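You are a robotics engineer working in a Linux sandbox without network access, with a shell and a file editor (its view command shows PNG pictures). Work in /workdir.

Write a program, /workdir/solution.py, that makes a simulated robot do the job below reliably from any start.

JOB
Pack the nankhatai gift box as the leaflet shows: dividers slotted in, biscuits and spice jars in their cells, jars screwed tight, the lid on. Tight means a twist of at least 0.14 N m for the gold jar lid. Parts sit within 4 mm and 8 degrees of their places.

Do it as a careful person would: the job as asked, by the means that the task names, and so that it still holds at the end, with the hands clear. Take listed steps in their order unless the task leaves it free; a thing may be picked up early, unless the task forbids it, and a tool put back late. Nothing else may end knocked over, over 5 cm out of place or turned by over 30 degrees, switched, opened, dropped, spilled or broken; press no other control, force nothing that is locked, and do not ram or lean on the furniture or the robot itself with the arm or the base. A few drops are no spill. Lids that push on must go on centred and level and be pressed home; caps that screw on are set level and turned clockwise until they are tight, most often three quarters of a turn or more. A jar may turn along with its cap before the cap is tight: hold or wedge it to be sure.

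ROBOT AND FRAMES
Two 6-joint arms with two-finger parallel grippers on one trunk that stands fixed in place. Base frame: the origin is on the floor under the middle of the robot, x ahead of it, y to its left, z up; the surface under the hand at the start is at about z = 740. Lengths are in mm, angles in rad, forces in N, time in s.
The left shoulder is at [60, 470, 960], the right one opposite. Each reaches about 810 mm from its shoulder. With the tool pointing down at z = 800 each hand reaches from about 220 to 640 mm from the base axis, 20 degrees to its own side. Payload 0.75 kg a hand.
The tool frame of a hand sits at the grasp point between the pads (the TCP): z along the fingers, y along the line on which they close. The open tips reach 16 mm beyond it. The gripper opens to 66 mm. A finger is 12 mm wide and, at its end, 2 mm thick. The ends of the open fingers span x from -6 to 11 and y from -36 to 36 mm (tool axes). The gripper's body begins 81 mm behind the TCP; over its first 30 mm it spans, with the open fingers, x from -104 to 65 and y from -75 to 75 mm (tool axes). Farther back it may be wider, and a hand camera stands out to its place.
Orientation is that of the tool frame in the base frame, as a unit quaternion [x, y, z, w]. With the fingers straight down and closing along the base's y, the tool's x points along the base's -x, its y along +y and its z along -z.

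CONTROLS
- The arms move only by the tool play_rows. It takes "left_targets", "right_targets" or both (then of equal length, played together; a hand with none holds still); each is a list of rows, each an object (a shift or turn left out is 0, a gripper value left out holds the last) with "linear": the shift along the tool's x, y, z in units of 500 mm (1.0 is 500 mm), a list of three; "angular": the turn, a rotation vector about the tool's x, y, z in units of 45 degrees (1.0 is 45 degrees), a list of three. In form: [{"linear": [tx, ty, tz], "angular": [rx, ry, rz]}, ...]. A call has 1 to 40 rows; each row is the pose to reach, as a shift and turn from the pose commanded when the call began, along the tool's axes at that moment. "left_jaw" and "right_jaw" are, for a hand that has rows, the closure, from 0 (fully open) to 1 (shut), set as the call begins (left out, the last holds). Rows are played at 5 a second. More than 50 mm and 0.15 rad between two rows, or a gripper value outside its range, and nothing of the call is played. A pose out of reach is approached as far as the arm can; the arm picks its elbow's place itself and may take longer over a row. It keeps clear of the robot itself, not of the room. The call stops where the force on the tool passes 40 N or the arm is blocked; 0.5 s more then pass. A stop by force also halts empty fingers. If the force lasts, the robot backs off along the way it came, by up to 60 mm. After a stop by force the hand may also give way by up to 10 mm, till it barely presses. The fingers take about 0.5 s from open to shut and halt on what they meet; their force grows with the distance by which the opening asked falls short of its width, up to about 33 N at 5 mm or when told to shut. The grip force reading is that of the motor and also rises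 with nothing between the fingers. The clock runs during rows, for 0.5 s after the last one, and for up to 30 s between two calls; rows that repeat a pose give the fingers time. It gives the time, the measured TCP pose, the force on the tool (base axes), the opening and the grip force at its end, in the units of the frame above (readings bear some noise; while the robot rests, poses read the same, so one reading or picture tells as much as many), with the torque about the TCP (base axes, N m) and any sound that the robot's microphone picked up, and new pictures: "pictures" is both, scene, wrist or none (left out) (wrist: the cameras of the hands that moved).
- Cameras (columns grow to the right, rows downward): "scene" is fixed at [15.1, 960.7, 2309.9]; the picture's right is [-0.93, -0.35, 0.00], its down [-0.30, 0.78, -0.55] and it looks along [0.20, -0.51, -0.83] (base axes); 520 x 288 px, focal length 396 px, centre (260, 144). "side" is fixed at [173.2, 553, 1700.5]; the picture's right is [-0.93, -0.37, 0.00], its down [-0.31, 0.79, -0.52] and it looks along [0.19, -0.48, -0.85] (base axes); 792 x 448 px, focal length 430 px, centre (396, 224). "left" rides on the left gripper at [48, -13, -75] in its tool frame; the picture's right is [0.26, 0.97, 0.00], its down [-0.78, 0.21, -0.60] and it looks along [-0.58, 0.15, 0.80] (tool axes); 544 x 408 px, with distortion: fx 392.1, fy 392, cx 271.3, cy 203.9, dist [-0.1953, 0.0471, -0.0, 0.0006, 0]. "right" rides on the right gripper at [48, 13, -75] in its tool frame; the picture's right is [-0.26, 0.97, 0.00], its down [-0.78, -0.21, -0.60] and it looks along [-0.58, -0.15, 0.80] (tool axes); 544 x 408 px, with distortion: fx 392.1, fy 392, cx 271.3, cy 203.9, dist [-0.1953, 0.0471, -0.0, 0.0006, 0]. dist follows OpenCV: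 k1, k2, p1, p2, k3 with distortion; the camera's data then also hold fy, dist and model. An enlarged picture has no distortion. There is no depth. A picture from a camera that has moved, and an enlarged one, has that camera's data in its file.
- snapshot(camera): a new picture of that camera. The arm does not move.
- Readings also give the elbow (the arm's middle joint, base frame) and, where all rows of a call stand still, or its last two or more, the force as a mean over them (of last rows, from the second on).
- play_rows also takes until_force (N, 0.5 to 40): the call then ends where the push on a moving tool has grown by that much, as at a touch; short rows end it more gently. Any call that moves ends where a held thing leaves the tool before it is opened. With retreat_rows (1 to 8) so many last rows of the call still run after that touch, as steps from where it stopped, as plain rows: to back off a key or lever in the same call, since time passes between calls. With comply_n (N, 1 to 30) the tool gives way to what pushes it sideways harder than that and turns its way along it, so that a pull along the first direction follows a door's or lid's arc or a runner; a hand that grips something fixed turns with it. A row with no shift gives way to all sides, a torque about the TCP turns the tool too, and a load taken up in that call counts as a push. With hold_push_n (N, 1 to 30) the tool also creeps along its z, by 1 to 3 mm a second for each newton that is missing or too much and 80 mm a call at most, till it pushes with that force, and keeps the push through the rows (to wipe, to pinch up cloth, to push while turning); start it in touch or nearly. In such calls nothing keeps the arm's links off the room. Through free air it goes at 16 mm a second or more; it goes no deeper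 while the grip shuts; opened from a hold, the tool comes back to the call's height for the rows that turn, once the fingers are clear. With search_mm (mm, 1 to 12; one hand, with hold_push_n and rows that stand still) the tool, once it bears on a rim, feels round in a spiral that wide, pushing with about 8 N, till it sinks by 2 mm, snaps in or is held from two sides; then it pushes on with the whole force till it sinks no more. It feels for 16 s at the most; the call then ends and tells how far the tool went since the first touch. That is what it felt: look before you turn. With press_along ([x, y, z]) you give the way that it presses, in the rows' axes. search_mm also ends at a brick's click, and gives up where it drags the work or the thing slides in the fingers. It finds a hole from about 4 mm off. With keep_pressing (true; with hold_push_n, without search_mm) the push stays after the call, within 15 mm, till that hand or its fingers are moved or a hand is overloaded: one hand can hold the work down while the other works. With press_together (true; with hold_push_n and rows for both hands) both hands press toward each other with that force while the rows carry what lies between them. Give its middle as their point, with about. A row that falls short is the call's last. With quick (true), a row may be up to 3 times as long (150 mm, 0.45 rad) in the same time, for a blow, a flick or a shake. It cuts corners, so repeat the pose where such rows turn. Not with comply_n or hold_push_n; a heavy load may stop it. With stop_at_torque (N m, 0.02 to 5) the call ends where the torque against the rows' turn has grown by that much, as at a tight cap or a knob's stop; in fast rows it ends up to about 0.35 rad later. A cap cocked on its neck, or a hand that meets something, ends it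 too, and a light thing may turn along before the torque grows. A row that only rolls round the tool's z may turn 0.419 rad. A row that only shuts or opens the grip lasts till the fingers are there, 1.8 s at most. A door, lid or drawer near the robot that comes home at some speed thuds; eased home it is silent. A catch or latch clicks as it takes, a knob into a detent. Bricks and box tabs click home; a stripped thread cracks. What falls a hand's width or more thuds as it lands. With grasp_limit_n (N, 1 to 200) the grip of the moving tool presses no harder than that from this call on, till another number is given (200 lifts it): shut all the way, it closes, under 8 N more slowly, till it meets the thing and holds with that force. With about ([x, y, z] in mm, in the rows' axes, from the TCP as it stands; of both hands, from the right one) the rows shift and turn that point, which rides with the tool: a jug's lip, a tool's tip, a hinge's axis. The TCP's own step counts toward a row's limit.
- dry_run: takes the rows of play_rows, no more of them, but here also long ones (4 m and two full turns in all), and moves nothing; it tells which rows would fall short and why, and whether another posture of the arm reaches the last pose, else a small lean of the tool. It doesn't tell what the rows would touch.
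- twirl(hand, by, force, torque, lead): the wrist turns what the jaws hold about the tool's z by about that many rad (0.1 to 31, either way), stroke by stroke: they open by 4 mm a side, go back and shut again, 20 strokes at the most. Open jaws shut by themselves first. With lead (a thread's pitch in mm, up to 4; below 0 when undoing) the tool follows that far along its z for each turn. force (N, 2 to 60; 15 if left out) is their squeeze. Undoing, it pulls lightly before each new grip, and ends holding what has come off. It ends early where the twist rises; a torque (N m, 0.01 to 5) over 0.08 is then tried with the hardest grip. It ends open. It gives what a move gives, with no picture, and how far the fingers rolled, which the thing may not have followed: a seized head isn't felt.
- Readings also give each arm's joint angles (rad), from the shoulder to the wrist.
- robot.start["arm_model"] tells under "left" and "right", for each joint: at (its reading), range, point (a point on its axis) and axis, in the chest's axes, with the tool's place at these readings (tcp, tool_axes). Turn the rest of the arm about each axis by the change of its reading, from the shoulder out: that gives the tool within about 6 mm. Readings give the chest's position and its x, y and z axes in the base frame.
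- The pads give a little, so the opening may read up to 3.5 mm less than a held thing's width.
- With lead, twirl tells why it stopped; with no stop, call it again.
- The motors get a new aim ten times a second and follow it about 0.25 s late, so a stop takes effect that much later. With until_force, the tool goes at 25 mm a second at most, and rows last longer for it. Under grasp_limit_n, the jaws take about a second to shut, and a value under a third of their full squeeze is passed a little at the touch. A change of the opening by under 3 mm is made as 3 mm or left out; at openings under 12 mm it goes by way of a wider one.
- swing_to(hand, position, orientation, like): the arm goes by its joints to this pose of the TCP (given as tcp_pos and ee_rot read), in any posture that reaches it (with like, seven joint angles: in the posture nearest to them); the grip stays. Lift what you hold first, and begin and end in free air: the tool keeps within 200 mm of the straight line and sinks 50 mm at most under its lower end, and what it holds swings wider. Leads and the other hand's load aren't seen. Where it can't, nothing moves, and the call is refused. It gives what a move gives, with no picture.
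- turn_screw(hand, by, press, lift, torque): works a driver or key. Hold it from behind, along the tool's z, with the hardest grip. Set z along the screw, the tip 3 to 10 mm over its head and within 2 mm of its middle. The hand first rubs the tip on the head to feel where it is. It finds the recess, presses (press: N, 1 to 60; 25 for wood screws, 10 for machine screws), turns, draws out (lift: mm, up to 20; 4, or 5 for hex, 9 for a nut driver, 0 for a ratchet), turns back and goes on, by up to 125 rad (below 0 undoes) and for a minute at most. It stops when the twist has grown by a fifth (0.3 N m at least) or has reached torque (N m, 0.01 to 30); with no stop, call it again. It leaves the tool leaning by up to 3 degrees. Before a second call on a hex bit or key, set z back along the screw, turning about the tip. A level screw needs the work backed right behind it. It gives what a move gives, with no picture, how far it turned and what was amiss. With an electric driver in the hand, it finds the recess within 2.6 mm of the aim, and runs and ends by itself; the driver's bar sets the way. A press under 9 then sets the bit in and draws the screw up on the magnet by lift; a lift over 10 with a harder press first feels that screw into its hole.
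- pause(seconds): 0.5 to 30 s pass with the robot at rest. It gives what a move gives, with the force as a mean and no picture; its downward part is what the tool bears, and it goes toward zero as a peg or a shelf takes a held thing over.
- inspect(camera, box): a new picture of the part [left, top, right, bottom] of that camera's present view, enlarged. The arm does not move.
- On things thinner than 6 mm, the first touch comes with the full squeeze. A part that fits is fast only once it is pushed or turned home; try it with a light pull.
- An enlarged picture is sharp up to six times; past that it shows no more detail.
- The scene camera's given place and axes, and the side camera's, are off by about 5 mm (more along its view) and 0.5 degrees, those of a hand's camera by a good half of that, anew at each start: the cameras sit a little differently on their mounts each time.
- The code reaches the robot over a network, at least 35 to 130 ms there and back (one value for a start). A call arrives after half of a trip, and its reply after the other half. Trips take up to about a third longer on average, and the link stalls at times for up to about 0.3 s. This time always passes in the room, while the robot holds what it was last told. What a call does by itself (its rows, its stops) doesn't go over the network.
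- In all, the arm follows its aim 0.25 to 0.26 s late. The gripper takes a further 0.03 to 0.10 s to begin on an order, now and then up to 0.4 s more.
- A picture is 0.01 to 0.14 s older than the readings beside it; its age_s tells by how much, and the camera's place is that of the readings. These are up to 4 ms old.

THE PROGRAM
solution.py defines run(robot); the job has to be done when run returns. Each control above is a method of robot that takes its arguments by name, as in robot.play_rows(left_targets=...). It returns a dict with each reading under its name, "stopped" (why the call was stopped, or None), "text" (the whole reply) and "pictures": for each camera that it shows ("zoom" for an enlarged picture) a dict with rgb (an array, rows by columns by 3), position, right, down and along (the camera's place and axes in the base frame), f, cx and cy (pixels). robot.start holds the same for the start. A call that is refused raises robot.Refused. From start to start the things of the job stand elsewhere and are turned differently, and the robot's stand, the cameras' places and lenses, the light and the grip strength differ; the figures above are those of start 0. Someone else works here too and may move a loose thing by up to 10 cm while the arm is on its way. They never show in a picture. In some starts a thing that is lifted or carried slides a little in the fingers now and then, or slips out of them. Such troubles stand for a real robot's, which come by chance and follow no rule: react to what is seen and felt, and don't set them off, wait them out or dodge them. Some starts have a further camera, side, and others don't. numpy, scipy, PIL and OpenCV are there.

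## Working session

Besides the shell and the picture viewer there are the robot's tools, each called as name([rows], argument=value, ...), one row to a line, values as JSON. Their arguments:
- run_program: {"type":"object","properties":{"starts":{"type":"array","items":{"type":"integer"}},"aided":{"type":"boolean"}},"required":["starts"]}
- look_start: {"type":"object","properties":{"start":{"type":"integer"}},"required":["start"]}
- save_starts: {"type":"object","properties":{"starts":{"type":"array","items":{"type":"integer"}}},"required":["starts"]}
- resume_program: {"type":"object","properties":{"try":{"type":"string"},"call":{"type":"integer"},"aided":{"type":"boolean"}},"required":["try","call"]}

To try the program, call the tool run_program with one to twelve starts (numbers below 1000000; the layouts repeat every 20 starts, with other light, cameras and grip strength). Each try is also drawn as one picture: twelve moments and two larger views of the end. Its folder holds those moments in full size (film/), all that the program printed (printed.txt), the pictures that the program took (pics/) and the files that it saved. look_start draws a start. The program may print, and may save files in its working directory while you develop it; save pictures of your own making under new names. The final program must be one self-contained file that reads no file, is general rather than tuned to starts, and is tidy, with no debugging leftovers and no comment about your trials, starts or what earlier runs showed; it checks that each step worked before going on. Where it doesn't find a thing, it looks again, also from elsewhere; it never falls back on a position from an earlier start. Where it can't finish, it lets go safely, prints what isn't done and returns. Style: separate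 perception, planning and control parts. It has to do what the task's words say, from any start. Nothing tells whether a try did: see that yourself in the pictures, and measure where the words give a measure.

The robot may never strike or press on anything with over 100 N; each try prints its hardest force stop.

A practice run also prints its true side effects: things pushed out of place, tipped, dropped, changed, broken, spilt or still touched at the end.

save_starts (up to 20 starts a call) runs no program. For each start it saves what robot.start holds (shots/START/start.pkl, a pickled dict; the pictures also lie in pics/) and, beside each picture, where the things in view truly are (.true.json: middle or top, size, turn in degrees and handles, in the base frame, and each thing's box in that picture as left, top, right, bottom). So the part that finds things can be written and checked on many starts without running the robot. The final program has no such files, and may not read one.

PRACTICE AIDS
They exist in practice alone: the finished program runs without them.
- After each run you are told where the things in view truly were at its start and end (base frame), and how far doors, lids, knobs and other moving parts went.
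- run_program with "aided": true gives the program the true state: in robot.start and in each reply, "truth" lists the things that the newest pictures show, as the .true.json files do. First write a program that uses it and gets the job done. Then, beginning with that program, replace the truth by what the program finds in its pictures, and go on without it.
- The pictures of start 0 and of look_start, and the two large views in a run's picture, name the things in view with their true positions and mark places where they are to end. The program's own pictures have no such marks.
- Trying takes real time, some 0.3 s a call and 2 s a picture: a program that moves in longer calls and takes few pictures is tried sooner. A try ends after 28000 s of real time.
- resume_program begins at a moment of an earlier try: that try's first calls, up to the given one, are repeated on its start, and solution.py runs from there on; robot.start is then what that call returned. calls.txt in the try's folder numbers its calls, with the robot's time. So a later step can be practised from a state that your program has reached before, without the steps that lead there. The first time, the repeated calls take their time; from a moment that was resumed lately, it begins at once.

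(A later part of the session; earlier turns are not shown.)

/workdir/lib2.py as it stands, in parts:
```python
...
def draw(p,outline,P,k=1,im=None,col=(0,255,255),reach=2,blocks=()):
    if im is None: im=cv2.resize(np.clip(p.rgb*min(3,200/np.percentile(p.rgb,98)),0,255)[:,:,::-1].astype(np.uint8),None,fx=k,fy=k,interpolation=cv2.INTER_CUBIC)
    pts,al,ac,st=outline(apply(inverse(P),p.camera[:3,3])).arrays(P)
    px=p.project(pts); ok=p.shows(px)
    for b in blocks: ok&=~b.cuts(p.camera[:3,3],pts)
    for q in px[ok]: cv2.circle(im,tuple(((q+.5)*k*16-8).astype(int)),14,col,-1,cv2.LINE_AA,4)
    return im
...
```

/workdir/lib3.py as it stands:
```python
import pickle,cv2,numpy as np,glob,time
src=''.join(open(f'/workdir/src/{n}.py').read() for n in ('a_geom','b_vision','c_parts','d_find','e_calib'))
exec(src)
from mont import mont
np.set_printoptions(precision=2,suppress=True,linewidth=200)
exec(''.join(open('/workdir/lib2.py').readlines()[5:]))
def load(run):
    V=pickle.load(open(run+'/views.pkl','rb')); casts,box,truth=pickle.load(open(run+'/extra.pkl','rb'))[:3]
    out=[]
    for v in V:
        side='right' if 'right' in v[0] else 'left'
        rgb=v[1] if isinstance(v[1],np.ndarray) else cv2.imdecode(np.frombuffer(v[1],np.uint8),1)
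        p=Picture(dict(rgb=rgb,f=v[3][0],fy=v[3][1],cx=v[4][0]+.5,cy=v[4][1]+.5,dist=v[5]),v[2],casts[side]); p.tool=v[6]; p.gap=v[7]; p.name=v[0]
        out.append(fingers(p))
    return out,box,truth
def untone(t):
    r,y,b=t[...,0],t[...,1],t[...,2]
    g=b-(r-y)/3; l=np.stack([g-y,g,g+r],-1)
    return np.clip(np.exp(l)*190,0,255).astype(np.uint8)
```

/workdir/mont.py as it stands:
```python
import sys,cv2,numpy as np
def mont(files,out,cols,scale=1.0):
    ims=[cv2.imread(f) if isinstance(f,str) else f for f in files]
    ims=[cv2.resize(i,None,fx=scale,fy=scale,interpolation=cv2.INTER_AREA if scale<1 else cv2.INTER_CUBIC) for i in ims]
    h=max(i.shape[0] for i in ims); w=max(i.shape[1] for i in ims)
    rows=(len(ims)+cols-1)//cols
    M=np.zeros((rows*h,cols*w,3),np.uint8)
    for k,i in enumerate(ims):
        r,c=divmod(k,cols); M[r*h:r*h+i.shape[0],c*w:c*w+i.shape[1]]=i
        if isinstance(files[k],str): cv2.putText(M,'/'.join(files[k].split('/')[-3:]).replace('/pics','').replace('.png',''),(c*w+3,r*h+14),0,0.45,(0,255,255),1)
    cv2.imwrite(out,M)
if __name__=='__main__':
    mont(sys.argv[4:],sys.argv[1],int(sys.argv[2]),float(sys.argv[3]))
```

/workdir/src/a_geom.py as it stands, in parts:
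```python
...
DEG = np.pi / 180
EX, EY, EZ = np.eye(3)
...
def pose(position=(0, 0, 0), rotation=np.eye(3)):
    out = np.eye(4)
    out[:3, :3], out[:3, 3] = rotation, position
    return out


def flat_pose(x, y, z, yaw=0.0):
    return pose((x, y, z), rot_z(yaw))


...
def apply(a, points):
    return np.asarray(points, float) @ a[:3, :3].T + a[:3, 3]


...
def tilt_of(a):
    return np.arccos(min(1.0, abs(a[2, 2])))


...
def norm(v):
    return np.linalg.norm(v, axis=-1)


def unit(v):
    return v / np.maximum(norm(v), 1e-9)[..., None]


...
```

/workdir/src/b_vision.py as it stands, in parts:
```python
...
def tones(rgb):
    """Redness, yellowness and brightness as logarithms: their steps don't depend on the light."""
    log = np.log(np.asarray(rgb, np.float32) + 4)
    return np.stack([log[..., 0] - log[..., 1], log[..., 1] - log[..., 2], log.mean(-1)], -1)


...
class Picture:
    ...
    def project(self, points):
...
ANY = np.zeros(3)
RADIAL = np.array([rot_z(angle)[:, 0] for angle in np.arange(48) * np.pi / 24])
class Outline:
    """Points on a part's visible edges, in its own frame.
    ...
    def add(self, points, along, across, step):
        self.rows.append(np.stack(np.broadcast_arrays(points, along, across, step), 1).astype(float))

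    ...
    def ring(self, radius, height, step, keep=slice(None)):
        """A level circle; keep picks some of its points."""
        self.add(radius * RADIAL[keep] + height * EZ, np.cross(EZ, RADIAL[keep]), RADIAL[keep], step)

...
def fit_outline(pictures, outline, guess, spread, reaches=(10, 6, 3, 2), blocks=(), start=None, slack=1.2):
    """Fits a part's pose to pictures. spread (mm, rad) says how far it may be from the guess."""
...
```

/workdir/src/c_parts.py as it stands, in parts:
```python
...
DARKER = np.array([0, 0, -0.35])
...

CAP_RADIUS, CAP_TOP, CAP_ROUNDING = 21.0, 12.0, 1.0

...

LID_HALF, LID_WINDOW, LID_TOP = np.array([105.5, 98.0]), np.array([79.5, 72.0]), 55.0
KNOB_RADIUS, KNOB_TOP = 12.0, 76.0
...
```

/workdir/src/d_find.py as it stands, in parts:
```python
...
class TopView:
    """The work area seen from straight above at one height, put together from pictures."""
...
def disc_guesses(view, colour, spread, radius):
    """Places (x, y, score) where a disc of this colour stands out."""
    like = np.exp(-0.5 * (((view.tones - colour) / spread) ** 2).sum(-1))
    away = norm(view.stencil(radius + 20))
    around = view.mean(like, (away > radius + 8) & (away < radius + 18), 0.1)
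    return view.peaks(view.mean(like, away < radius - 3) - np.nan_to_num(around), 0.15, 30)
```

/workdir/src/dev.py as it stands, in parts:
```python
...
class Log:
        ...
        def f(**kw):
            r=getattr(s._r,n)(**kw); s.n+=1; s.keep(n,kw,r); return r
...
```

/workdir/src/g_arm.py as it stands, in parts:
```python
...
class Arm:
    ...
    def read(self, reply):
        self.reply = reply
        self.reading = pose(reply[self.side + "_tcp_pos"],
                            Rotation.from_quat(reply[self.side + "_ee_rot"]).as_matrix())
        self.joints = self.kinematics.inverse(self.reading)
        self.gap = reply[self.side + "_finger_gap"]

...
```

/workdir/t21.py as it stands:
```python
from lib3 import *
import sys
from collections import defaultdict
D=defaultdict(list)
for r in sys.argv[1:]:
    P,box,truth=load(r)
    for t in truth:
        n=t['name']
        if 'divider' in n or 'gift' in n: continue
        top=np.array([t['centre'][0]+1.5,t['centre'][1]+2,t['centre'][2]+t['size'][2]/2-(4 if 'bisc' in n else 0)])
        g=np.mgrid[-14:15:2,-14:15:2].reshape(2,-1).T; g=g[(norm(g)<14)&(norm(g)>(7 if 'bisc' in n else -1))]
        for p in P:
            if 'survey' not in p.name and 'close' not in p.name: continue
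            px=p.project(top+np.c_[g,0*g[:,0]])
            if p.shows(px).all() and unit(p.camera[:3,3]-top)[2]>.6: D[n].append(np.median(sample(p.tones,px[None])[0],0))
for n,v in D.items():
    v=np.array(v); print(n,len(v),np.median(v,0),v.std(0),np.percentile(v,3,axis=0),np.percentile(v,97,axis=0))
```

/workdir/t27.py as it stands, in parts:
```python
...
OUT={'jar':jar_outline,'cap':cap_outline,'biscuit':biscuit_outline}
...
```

```bash
cd /workdir; cat > t28.py <<'EOF'
from t27 import *
C=pickle.load(open('cases.pkl','rb'))
def crop(p,ol,P,k=3.4,w=135):
    im=draw(p,ol,P,k); x,y=(p.project(apply(P,[0,0,15]))*k).astype(int); n=int(w*k/2)
    return np.pad(im,((n,n),(n,n),(0,0)))[y:y+2*n,x:x+2*n]
ims=[]
for i in eval(sys.argv[1]):
    r,k,t,ps,F=C[i]; z=740 if F[2,3]<744.5 else 748
    G=flat_pose(*F[:2,3],z,t['yaw']*DEG); f=fit_outline(ps,OUT[k],G,[8,8,1,.002,.002,.1],(10,6,3,2)); print(i,t['name'],f.pose[2,3],f.matched,f.seen)
    ims+=[crop(p,OUT[k],f.pose) for p in ps]
mont(ims,'v/m1.png',4,1)
EOF
python3 -c "
from t27 import *
print([(i,c[0],c[2]['name'][:9]) for i,c in enumerate(pickle.load(open('cases.pkl','rb')))][:26])"; python3 t28.py "[0,3,5,9,13,14]"
```

```text
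[(0, '27', 'square sa'), (1, '27', 'square pi'), (2, '27', 'square cl'), (3, '27', 'cardamom '), (4, '27', 'rose bisc'), (5, '27', 'cocoa bis'), (6, '27', 'cocoa bis'), (7, '27', 'rose bisc'), (8, '27', 'cardamom '), (9, '27', 'cap'), (10, '27', 'cap'), (11, '27', 'cap'), (12, '32', 'square sa'), (13, '32', 'square pi'), (14, '32', 'square cl'), (15, '32', 'cardamom '), (16, '32', 'rose bisc'), (17, '32', 'cocoa bis'), (18, '32', 'cocoa bis'), (19, '32', 'rose bisc'), (20, '32', 'cardamom '), (21, '32', 'cap'), (22, '32', 'cap'), (23, '32', 'cap'), (24, '36', 'square sa'), (25, '36', 'square pi')]
0 square saffron jar 749.0149214495906 39 172
3 cardamom biscuit case 748.5234023707224 66 111
5 cocoa biscuit case 749.7307346037122 73 111
9 cap 747.1979065724172 80 114
13 square pistachio jar 748.6183214124393 147 175
14 square clove jar 748.5727836643114 132 172
```

View /workdir/v/m1.png

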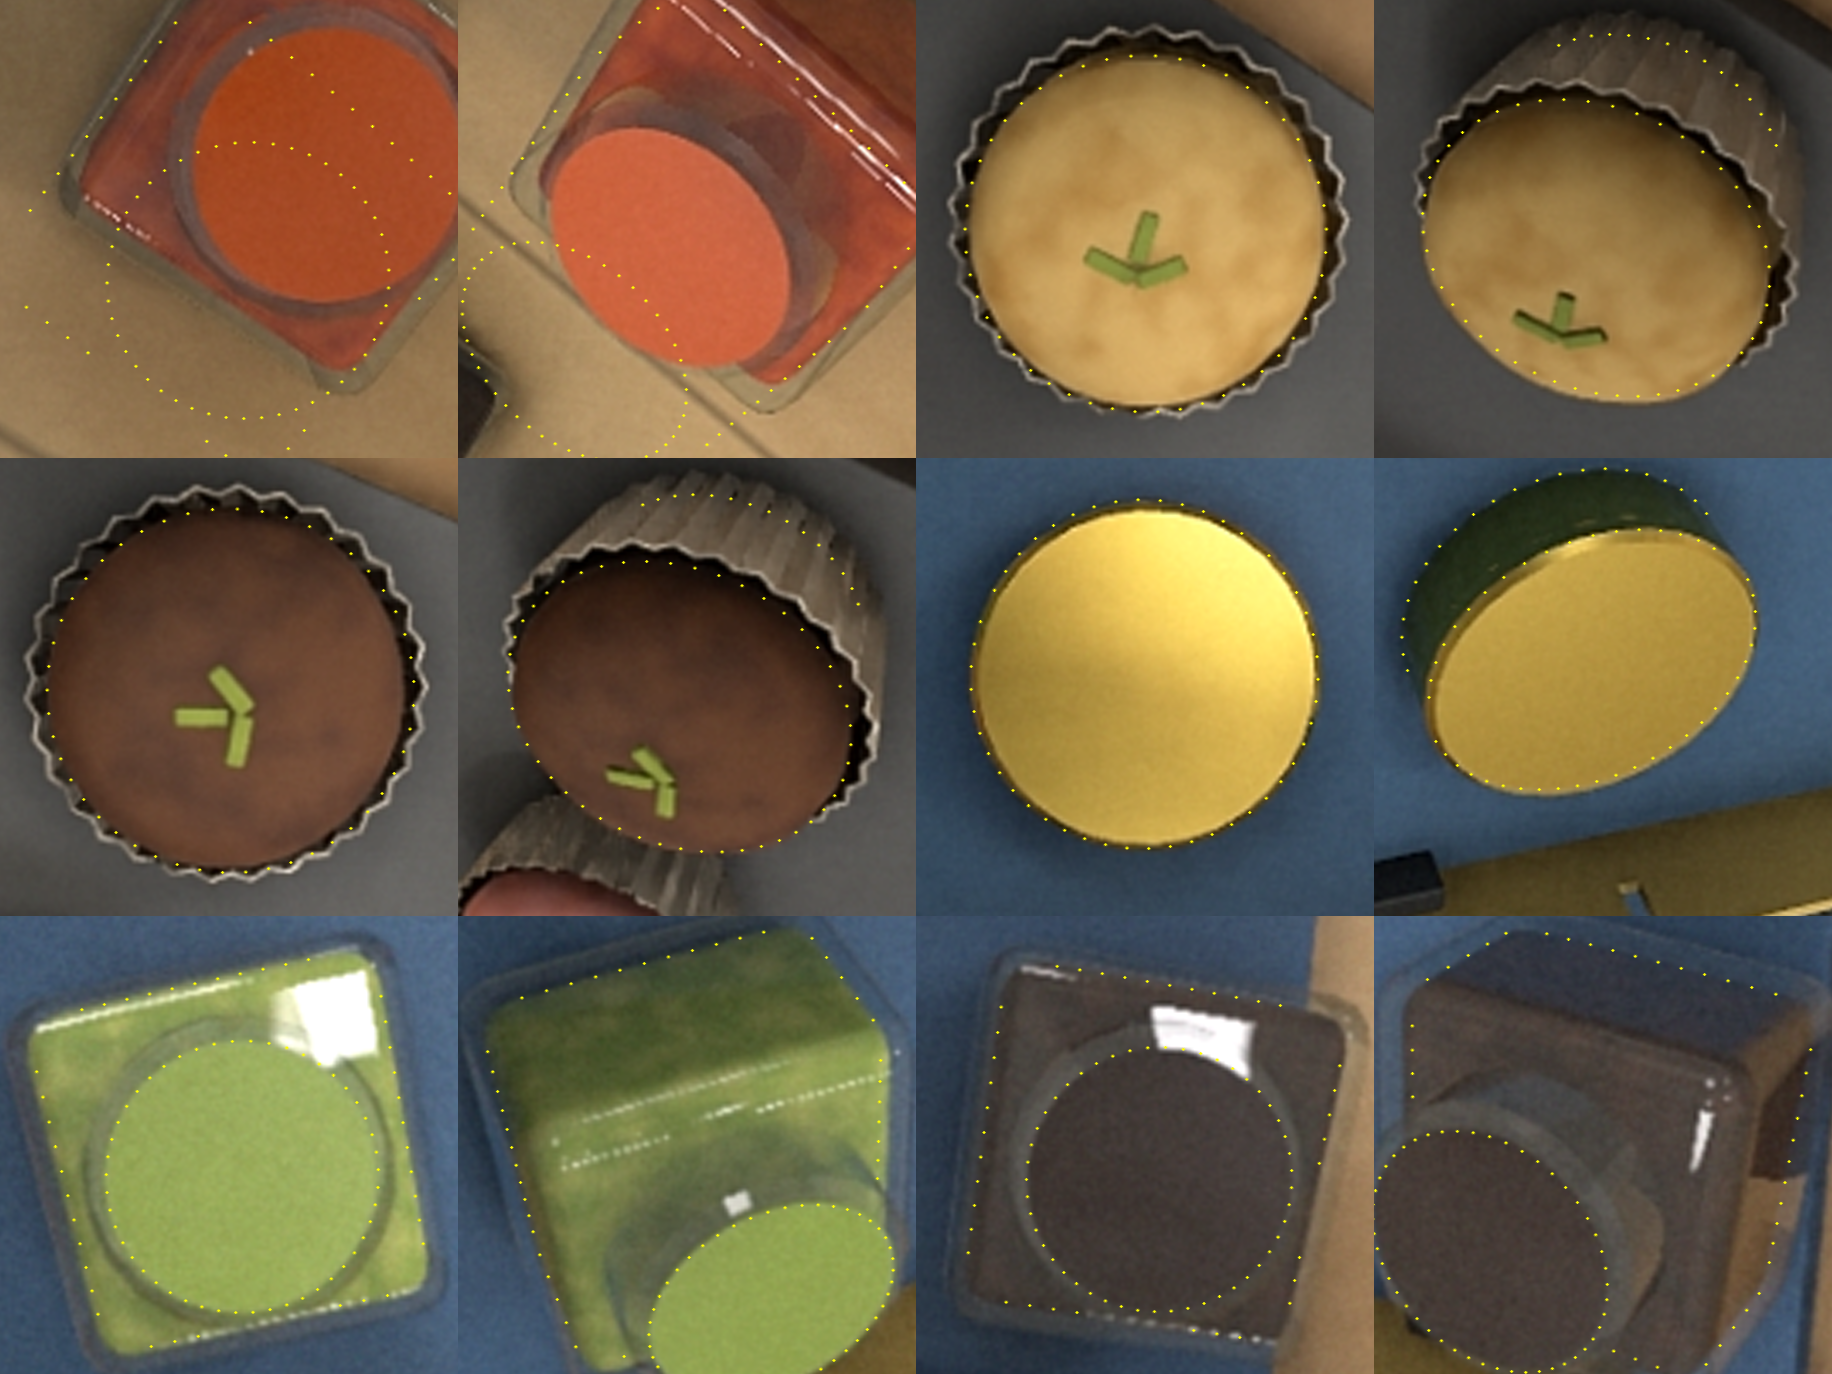

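```bash
cd /workdir; cat > t29.py <<'EOF'
from t27 import *
C=pickle.load(open('cases.pkl','rb'))
def bis(par):
    a,c,mid,foot,rim,rz=par
    def f(eye):
        D=np.array([a,a,c]); out=Outline()
        sight=(eye-mid*EZ)/D; axis,near=unit(sight),1/norm(sight); first=unit(np.cross(axis,EX+.1*EY))
        radial=RADIAL[:,:2]@[first,np.cross(axis,first)]
        pts=(near*axis+np.sqrt(1-near**2)*radial)*D+mid*EZ
        atrim=norm((pts+(eye-pts)*((rz-pts[:,2])/(eye[2]-pts[:,2]))[:,None])[:,:2])
        inside=atrim<rim-.5; free=(atrim>rim+1.5)&(pts[:,2]>rz)
        for keep,step in ((inside,DARKER),(free,ANY)): out.add(pts[keep],unit(np.cross(axis,radial)*D)[keep],unit(radial/D)[keep],step)
        R=rim*RADIAL+rz*EZ; way=unit((eye-R)/D); st=(R-mid*EZ)/D; t=-(st*way).sum(1); hidden=(t>0)&(norm(st+t[:,None]*way)<1.04)
        out.ring(rim,rz,-DARKER,~hidden)
        out.ring(foot,0,ANY,RADIAL@eye>foot+.35*eye[2])
        return out
    return f
def cap(par):
    r,h,rf,side=par
    def f(eye):
        out=Outline(); near=RADIAL@eye>21+.2*eye[2]
        out.ring(r,h,ANY,~near); out.ring(side,h,DARKER,near); out.ring(rf,0.3,ANY,near); return out
    return f
def flat(kind):
    return [(ps,flat_pose(*F[:2,3],(740 if F[2,3]<744.5 else 748)+.5,0)) for r,k,t,ps,F in C if k==kind and t['tilt']<=0 and (k!='cap' or tilt_of(F)<.1) and norm(F[:2,3]-t['centre'][:2]-[1,2])>.01]
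def score(ol,cases):
    F=[fit_outline(ps,ol,G,[8,8,.2,.002,.002,.1],(5,2),slack=.7) for ps,G in cases]
    return sum(f.matched for f in F)/sum(f.seen for f in F),F
if __name__=='__main__':
  for kind,mk,par,st in (('biscuit',bis,[22.3,11,20,21,23.7,22],[.4,1,1,.7,.4,1]),('cap',cap,[20.5,12,21,20],[.3,.3,.3,.3])):
    cases=flat(kind)[::2 if kind=='biscuit' else 1]; par=np.array(par,float); st=np.array(st,float)
    best,F=score(mk(par),cases); cases=[(ps,flat_pose(*f.pose[:2,3],G[2,3])) for (ps,G),f in zip(cases,F)]
    for it in range(3):
        for j in range(len(par)):
            for s in (1,-1):
                while True:
                    q=par.copy(); q[j]+=s*st[j]; sc=score(mk(q),cases)[0]
                    if sc<=best: break
                    best,par=sc,q
        print(kind,par,round(best,3),flush=True); st=st*.6
EOF
time python3 t29.py
```

```text
biscuit [21.9 15.  20.  21.  23.3 21. ] 0.544
biscuit [21.9 15.  20.  21.  23.3 20.4] 0.547
biscuit [21.76 15.   20.   21.   23.59 20.04] 0.573
cap [20.2 12.3 21.  20. ] 0.701
cap [20.2  12.12 21.   20.  ] 0.706
cap [20.2  12.23 21.   20.  ] 0.708
real	0m8.398s
user	0m8.005s
sys	0m0.485s
```

```bash
cd /workdir; sed -i 's/    return \[(ps,flat_pose/    return [([p],flat_pose/; s/for r,k,t,ps,F in C if k==kind/for r,k,t,ps,F in C for p in ps if k==kind/; s/\[::2 if kind==.biscuit. else 1\]/[::1]/' t29.py; python3 t29.py
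cat > t30.py <<'EOF'
from t29 import *
def crop(p,ol,P,k=3.4,w=135):
    im=draw(p,ol,P,k); x,y=(p.project(apply(P,[0,0,15]))*k).astype(int); n=int(w*k/2)
    return np.pad(im,((n,n),(n,n),(0,0)))[y:y+2*n,x:x+2*n]
ol=bis(eval(sys.argv[1])); ims=[]
for i in (3,4,5,16):
    r,k,t,ps,F=C[i]; z=740 if F[2,3]<744.5 else 748
    for p in ps:
        f=fit_outline([p],ol,flat_pose(*F[:2,3],z+.5),[8,8,.2,.002,.002,.1],(6,3,2)); print(f.matched,f.seen); ims.append(crop(p,ol,f.pose))
mont(ims,'v/m1.png',4,1)
EOF
python3 t30.py "[21.8,14,20,21,23.6,20]"
```

```text
biscuit [21.9 15.  20.  21.  23.3 21. ] 0.58
biscuit [21.9  15.   20.   21.42 23.3  21.  ] 0.583
biscuit [21.76 14.64 20.36 21.17 23.3  21.  ] 0.608
cap [20.2 12.3 21.  20. ] 0.773
cap [20.2  12.12 21.   19.82] 0.776
cap [20.2  12.23 20.78 19.71] 0.784
74 96
50 73
87 96
50 75
75 96
53 74
94 96
50 73
```

View /workdir/v/m1.png

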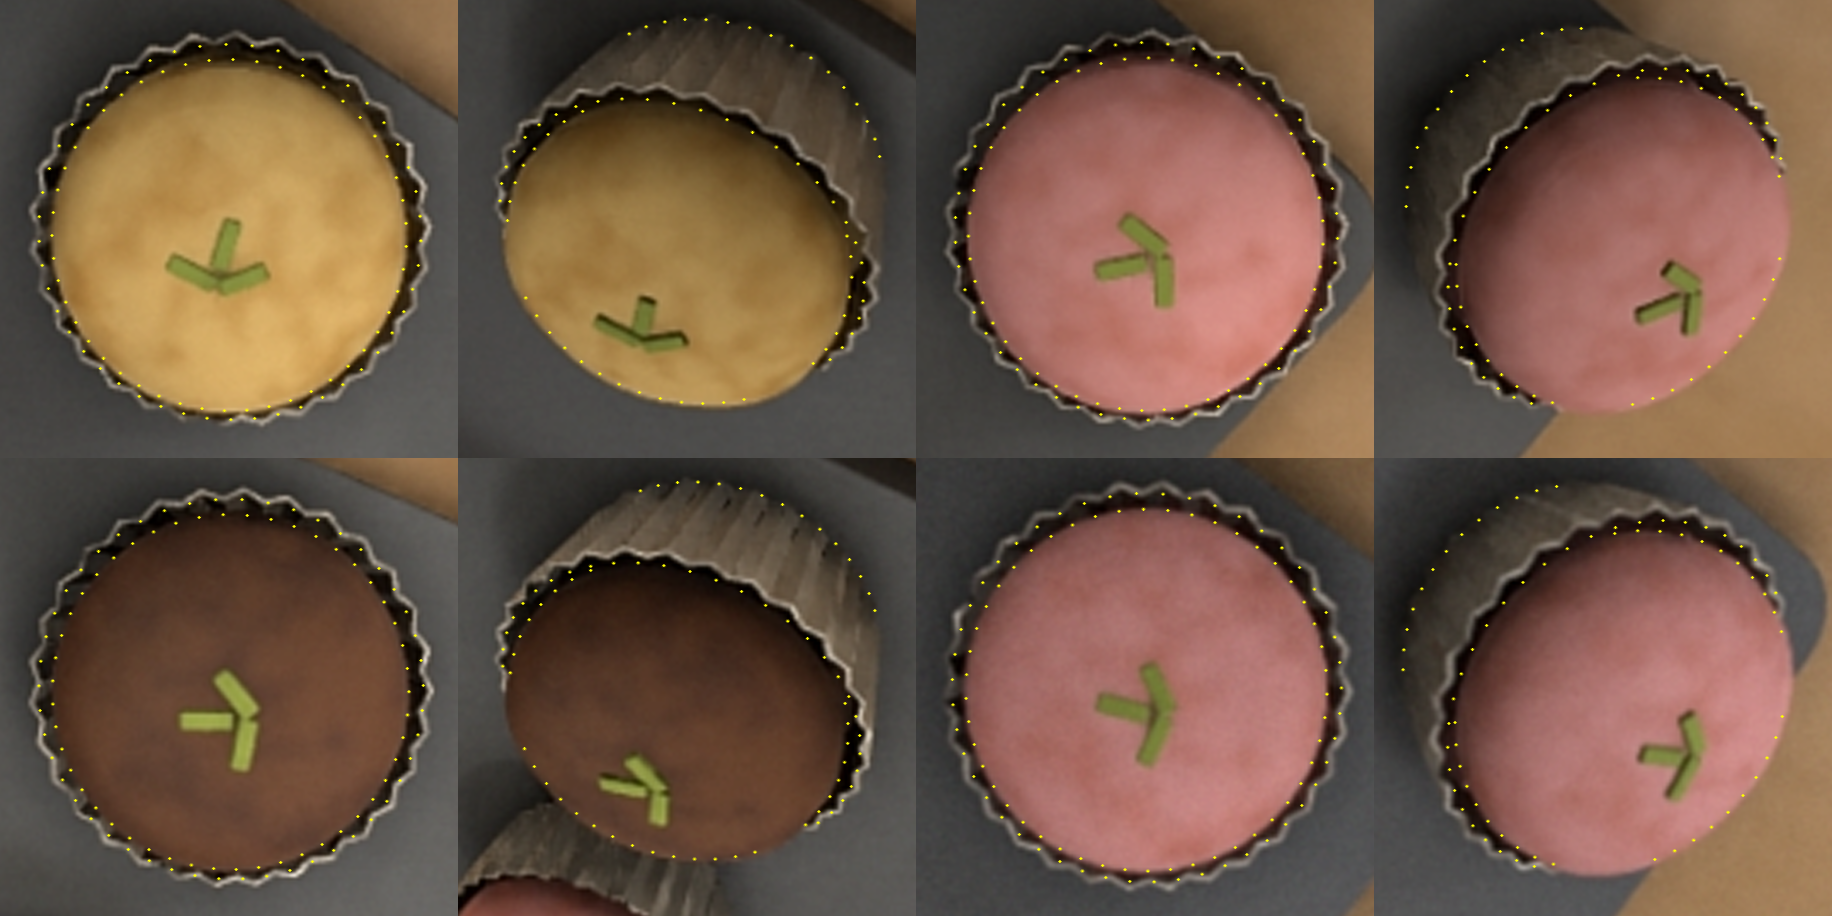

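```bash
cd /workdir; python3 - <<'EOF'
s=open('src/c_parts.py').read()
old=s[s.index("CAP_RADIUS, CAP_TOP, CAP_ROUNDING"):s.index("LID_HALF, LID_WINDOW")]
new='''CAP_RADIUS, CAP_FACE, CAP_TOP = 21.0, 20.1, 12.0


def cap_outline(eye):
    out = Outline()
    near = RADIAL @ eye > CAP_RADIUS + 0.2 * eye[2]
    out.ring(CAP_FACE, CAP_TOP, ANY, ~near)
    out.ring(CAP_FACE, CAP_TOP, DARKER, near)
    out.ring(CAP_RADIUS, 0.3, ANY, near)
    return out


CASE_RADIUS, CASE_INSIDE, CASE_FOOT, CASE_RIM, BISCUIT_TOP = 24.5, 23.4, 21.2, 20.7, 33.0
DOME, DOME_MIDDLE = np.array([21.8, 21.8, 14.0]), 20.0 * EZ


def biscuit_outline(eye):
    """The biscuit's dome, the rim of its paper case beyond a dark gap, and the case's foot."""
    out = Outline()
    sight = (eye - DOME_MIDDLE) / DOME
    axis, near = unit(sight), 1 / norm(sight)
    first = unit(np.cross(axis, EX + 0.1 * EY))
    radial = RADIAL[:, :2] @ [first, np.cross(axis, first)]
    points = (near * axis + np.sqrt(1 - near ** 2) * radial) * DOME + DOME_MIDDLE
    at_rim = norm((points + (eye - points) * ((CASE_RIM - points[:, 2:]) / (eye[2] - points[:, 2:])))[:, :2])
    for keep, step in ((at_rim < CASE_INSIDE - 0.5, DARKER),
                       ((at_rim > CASE_INSIDE + 1.5) & (points[:, 2] > CASE_RIM), ANY)):
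        out.add(points[keep], unit(np.cross(axis, radial) * DOME)[keep], unit(radial / DOME)[keep], step)
    rim = (CASE_INSIDE * RADIAL + CASE_RIM * EZ - DOME_MIDDLE) / DOME
    way = unit(sight - rim)
    nearest = np.maximum(-(rim * way).sum(1), 0)[:, None]
    out.ring(CASE_INSIDE, CASE_RIM, -DARKER, norm(rim + nearest * way) > 1.04)
    out.ring(CASE_FOOT, 0, ANY, RADIAL @ eye > CASE_FOOT + 0.35 * eye[2])
    return out


'''
open('src/c_parts.py','w').write(s.replace(old,new))
EOF
python3 t21.py runs/023_start{27,32,36,38,39} runs/022*
cat > t31.py <<'EOF'
from lib3 import *
RUNS=['023_start27','023_start32','023_start36','023_start38','023_start39','022_start24','022_start31']
K={'saffron':([.62,.42,-.65],[.16,.16,.5],35),'pistachio':([-.18,.56,-.6],[.1,.2,.5],35),'clove':([.05,.04,-1.05],[.07,.1,.4],35),
'cardamom':([.13,.48,-.5],[.045,.08,.3],24),'rose':([.3,0,-.45],[.07,.08,.35],24),'cocoa':([.26,.2,-1.3],[.07,.1,.35],24),'gold':([.12,.72,-.35],[.08,.15,.5],12)}
for r in RUNS:
    P,box,truth=load('runs/'+r); S=[p for p in P if 'survey' in p.name]; V={h:TopView(S,744+h,2) for h in (12,24,35)}
    print(r)
    for n,(c,s,h) in K.items():
        T=np.array([t['centre'][:2] for t in truth if n in t['name']])
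        g=disc_guesses(V[h],c,s,21)
        print('  ',n,' '.join(('*%.2f'%s if norm(T-[x,y]).min()<20 else '%.2f(%d,%d)'%(s,x,y)) for x,y,s in g[:6]))
EOF
python3 t31.py
```

```text
square saffron jar 25 [ 0.62  0.41 -0.57] [0.09 0.1  0.13] [ 0.41  0.31 -0.83] [ 0.73  0.62 -0.41]
square pistachio jar 27 [-0.18  0.58 -0.53] [0.01 0.09 0.11] [-0.19  0.47 -0.76] [-0.15  0.75 -0.39]
square clove jar 35 [ 0.05  0.04 -0.98] [0.03 0.03 0.15] [-0.   -0.   -1.32] [ 0.08  0.09 -0.7 ]
cardamom biscuit case 70 [ 0.13  0.47 -0.39] [0.03 0.08 0.11] [ 0.11  0.45 -0.69] [ 0.16  0.49 -0.22]
rose biscuit case 60 [ 0.32  0.02 -0.38] [0.01 0.01 0.09] [ 0.3  -0.   -0.53] [ 0.34  0.05 -0.22]
cocoa biscuit case 70 [ 0.27  0.21 -1.16] [0.01 0.01 0.13] [ 0.25  0.19 -1.39] [ 0.3   0.24 -0.96]
gold jar lid 37 [ 0.15  0.74 -0.35] [0.04 0.08 0.18] [ 0.04  0.57 -0.62] [0.18 0.81 0.02]
023_start27
   saffron *0.71 0.29(648,-148) 0.22(464,-178) 0.19(460,-124)
   pistachio *0.87
   clove *0.80 0.43(228,-88) 0.41(424,-264) 0.39(606,-204) 0.35(238,-526) 0.33(598,-90)
   cardamom *0.81 *0.68 0.24(558,160) 0.23(550,106) 0.23(540,22) 0.19(380,34)
   rose *0.73 *0.72
   cocoa *0.76 *0.71 0.30(478,-282) 0.27(584,-274) 0.26(758,20) 0.24(678,-24)
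   gold 0.96(424,366) *0.91 0.90(322,448) 0.29(320,-154) 0.27(496,-334) 0.24(556,106)
023_start32
   saffron *0.70 0.27(652,-342) 0.25(640,-288) 0.19(474,-354)
   pistachio *0.91
   clove *0.85 0.49(594,-266) 0.42(222,-558) 0.41(530,-278) 0.38(420,-370) 0.37(304,-134)
   cardamom *0.68 *0.61 0.29(444,138) 0.21(388,-52) 0.21(376,124) 0.20(548,-38)
   rose *0.71 *0.66 0.16(758,96)
   cocoa *0.58 *0.52 0.24(740,-52) 0.22(670,54) 0.20(660,-84) 0.18(654,-436)
   gold 0.92(330,226) *0.88 0.71(498,438) 0.29(550,48) 0.27(554,-4) 0.26(312,-256)
023_start36
   saffron *0.68 0.23(690,-234) 0.22(508,-234) 0.22(510,-178)
   pistachio *0.82
   clove *0.82 0.49(642,-266) 0.48(644,-150) 0.46(538,-268) 0.43(460,-310) 0.41(640,-200)
   cardamom *0.71 *0.67 0.28(620,112) 0.27(626,58) 0.26(436,168) 0.26(616,154)
   rose *0.68 *0.61 0.21(782,150) 0.15(818,-420)
   cocoa *0.62 *0.60 0.22(738,-144) 0.21(818,-106) 0.21(730,-408) 0.20(730,2)
   gold 0.90(468,364) *0.75 0.35(630,104) 0.33(636,44) 0.30(624,158) 0.29(370,-206)
023_start38
   saffron *0.65 0.27(756,-112) 0.22(752,-180)
   pistachio *0.83
   clove *0.82 0.48(702,-202) 0.47(710,-90) 0.33(694,-276) 0.32(480,-84) 0.30(794,-430)
   cardamom *0.78 *0.70 0.48(676,130) 0.46(676,78) 0.38(676,28) 0.30(516,170)
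   rose *0.75 *0.74
   cocoa *0.69 *0.68 0.34(776,38) 0.17(784,-408) 0.17(488,178) 0.17(728,-264)
   gold *0.91 0.90(422,500) 0.81(406,248) 0.26(512,-384) 0.26(406,-286) 0.21(682,162)
023_start39
   saffron *0.69 0.19(638,-206) 0.19(638,-274) 0.19(458,-218)
   pistachio *0.86
   clove *0.84 0.45(596,-188) 0.41(230,-550) 0.40(304,-122) 0.39(236,44) 0.39(312,-356)
   cardamom *0.77 *0.68 0.37(570,78) 0.26(412,128) 0.23(558,-58) 0.21(398,-50)
   rose *0.75 *0.70 0.24(760,198) 0.18(818,-428)
   cocoa *0.70 *0.62 0.26(758,-56) 0.25(692,50) 0.19(672,-86) 0.18(494,-368)
   gold 0.95(338,182) *0.95 0.78(318,306) 0.29(574,26) 0.25(318,-262) 0.25(392,-244)
022_start24
   saffron *0.56 0.18(746,-282) 0.17(444,44)
   pistachio *0.83
   clove *0.85 0.46(790,-522) 0.42(706,-248) 0.39(330,-328) 0.38(590,-246) 0.38(700,-350)
   cardamom *0.77 *0.76 0.24(478,-138) 0.24(472,-14) 0.19(550,-146) 0.19(818,-142)
   rose *0.84 *0.83
   cocoa *0.80 *0.75 0.22(784,-42) 0.20(580,-434) 0.19(778,-180) 0.16(572,-160)
   gold *0.93 0.93(520,320) 0.92(384,150) 0.47(644,6) 0.32(646,-96) 0.25(472,36)
022_start31
   saffron *0.64 0.24(520,-216) 0.20(570,-32) 0.20(604,-32) 0.19(594,-218)
   pistachio *0.82
   clove *0.65 0.59(510,-66) 0.48(418,-44) 0.44(620,-68) 0.44(216,96) 0.43(600,-258)
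   cardamom *0.73 *0.66 0.29(424,210) 0.28(364,28) 0.24(558,174) 0.24(296,258)
   rose *0.63 *0.56
   cocoa *0.61 *0.57 0.25(762,50) 0.23(696,16) 0.20(696,154) 0.20(696,-362)
   gold 0.82(300,270) 0.71(378,388) 0.32(584,-128) 0.30(316,-232) 0.29(328,-156) 0.21(488,2)
```

```bash
cd /workdir; cat > t32.py <<'EOF'
from lib3 import *
RUNS=['023_start27','023_start32','023_start36','023_start38','023_start39','022_start24','022_start31']
ims=[]
for r in RUNS:
    P,box,truth=load('runs/'+r); S=[p for p in P if 'survey' in p.name]; v=TopView(S,744,2)
    d=[t for t in truth if 'divider' in t['name']][0]['centre']; dx,dy=d[0]-480,d[1]-300
    def at(x,y,w=10):
        i,j=((np.array([x+dx,y+dy])-v.LOW)/2).astype(int); return np.median(v.tones[i-w:i+w,j-w:j+w].reshape(-1,3),0)
    print(r,'wood',at(450,600-dy),'blue',at(330,300,20),'grey',at(350,-290,25),'floor',at(205,300,5),'leaf',at(700,170,8))
    if len(ims)<6: ims+=[cv2.applyColorMap(np.clip((v.tones[::-1,::-1,c]-lo)/(hi-lo)*255,0,255).astype(np.uint8),cv2.COLORMAP_TURBO) for c,lo,hi in ((0,-.3,.4),(1,-.3,.7),(2,-1.8,.2))]
mont(ims,'v/m1.png',3,.9)
EOF
python3 t32.py
```

```text
023_start27 wood [ 0.16  0.3  -0.3 ] blue [-0.33 -0.27 -0.64] grey [-0.07 -0.02 -0.96] floor [ 0.02  0.08 -0.06] leaf [ 0.14  0.12 -0.61]
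023_start32 wood [ 0.15  0.3  -0.27] blue [-0.32 -0.27 -0.68] grey [-0.06 -0.01 -0.79] floor [ 0.01  0.06 -0.07] leaf [ 0.    0.05 -0.09]
023_start36 wood [ 0.14  0.33 -0.14] blue [-0.3  -0.25 -0.57] grey [-0.04  0.   -0.84] floor [ 0.05  0.12 -0.28] leaf [-0.02  0.04  0.09]
023_start38 wood [ 0.15  0.31 -0.24] blue [-0.33 -0.25 -0.63] grey [-0.07 -0.02 -0.81] floor [ 0.06  0.15 -0.57] leaf [ 0.01  0.06 -0.12]
023_start39 wood [ 0.15  0.29 -0.12] blue [-0.27 -0.22 -0.55] grey [-0.06 -0.03 -0.81] floor [ 0.02  0.08 -0.11] leaf [ 0.    0.05 -0.08]
022_start24 wood [ 0.16  0.31 -0.3 ] blue [-0.31 -0.28 -0.82] grey [-0.09 -0.03 -1.02] floor [ 0.08  0.18 -0.75] leaf [ 0.16  0.13 -0.62]
022_start31 wood [ 0.54  0.35 -0.57] blue [-0.29 -0.23 -0.59] grey [-0.03  0.01 -0.86] floor [ 0.05  0.12 -0.3 ] leaf [ 0.01  0.07 -0.13]
```

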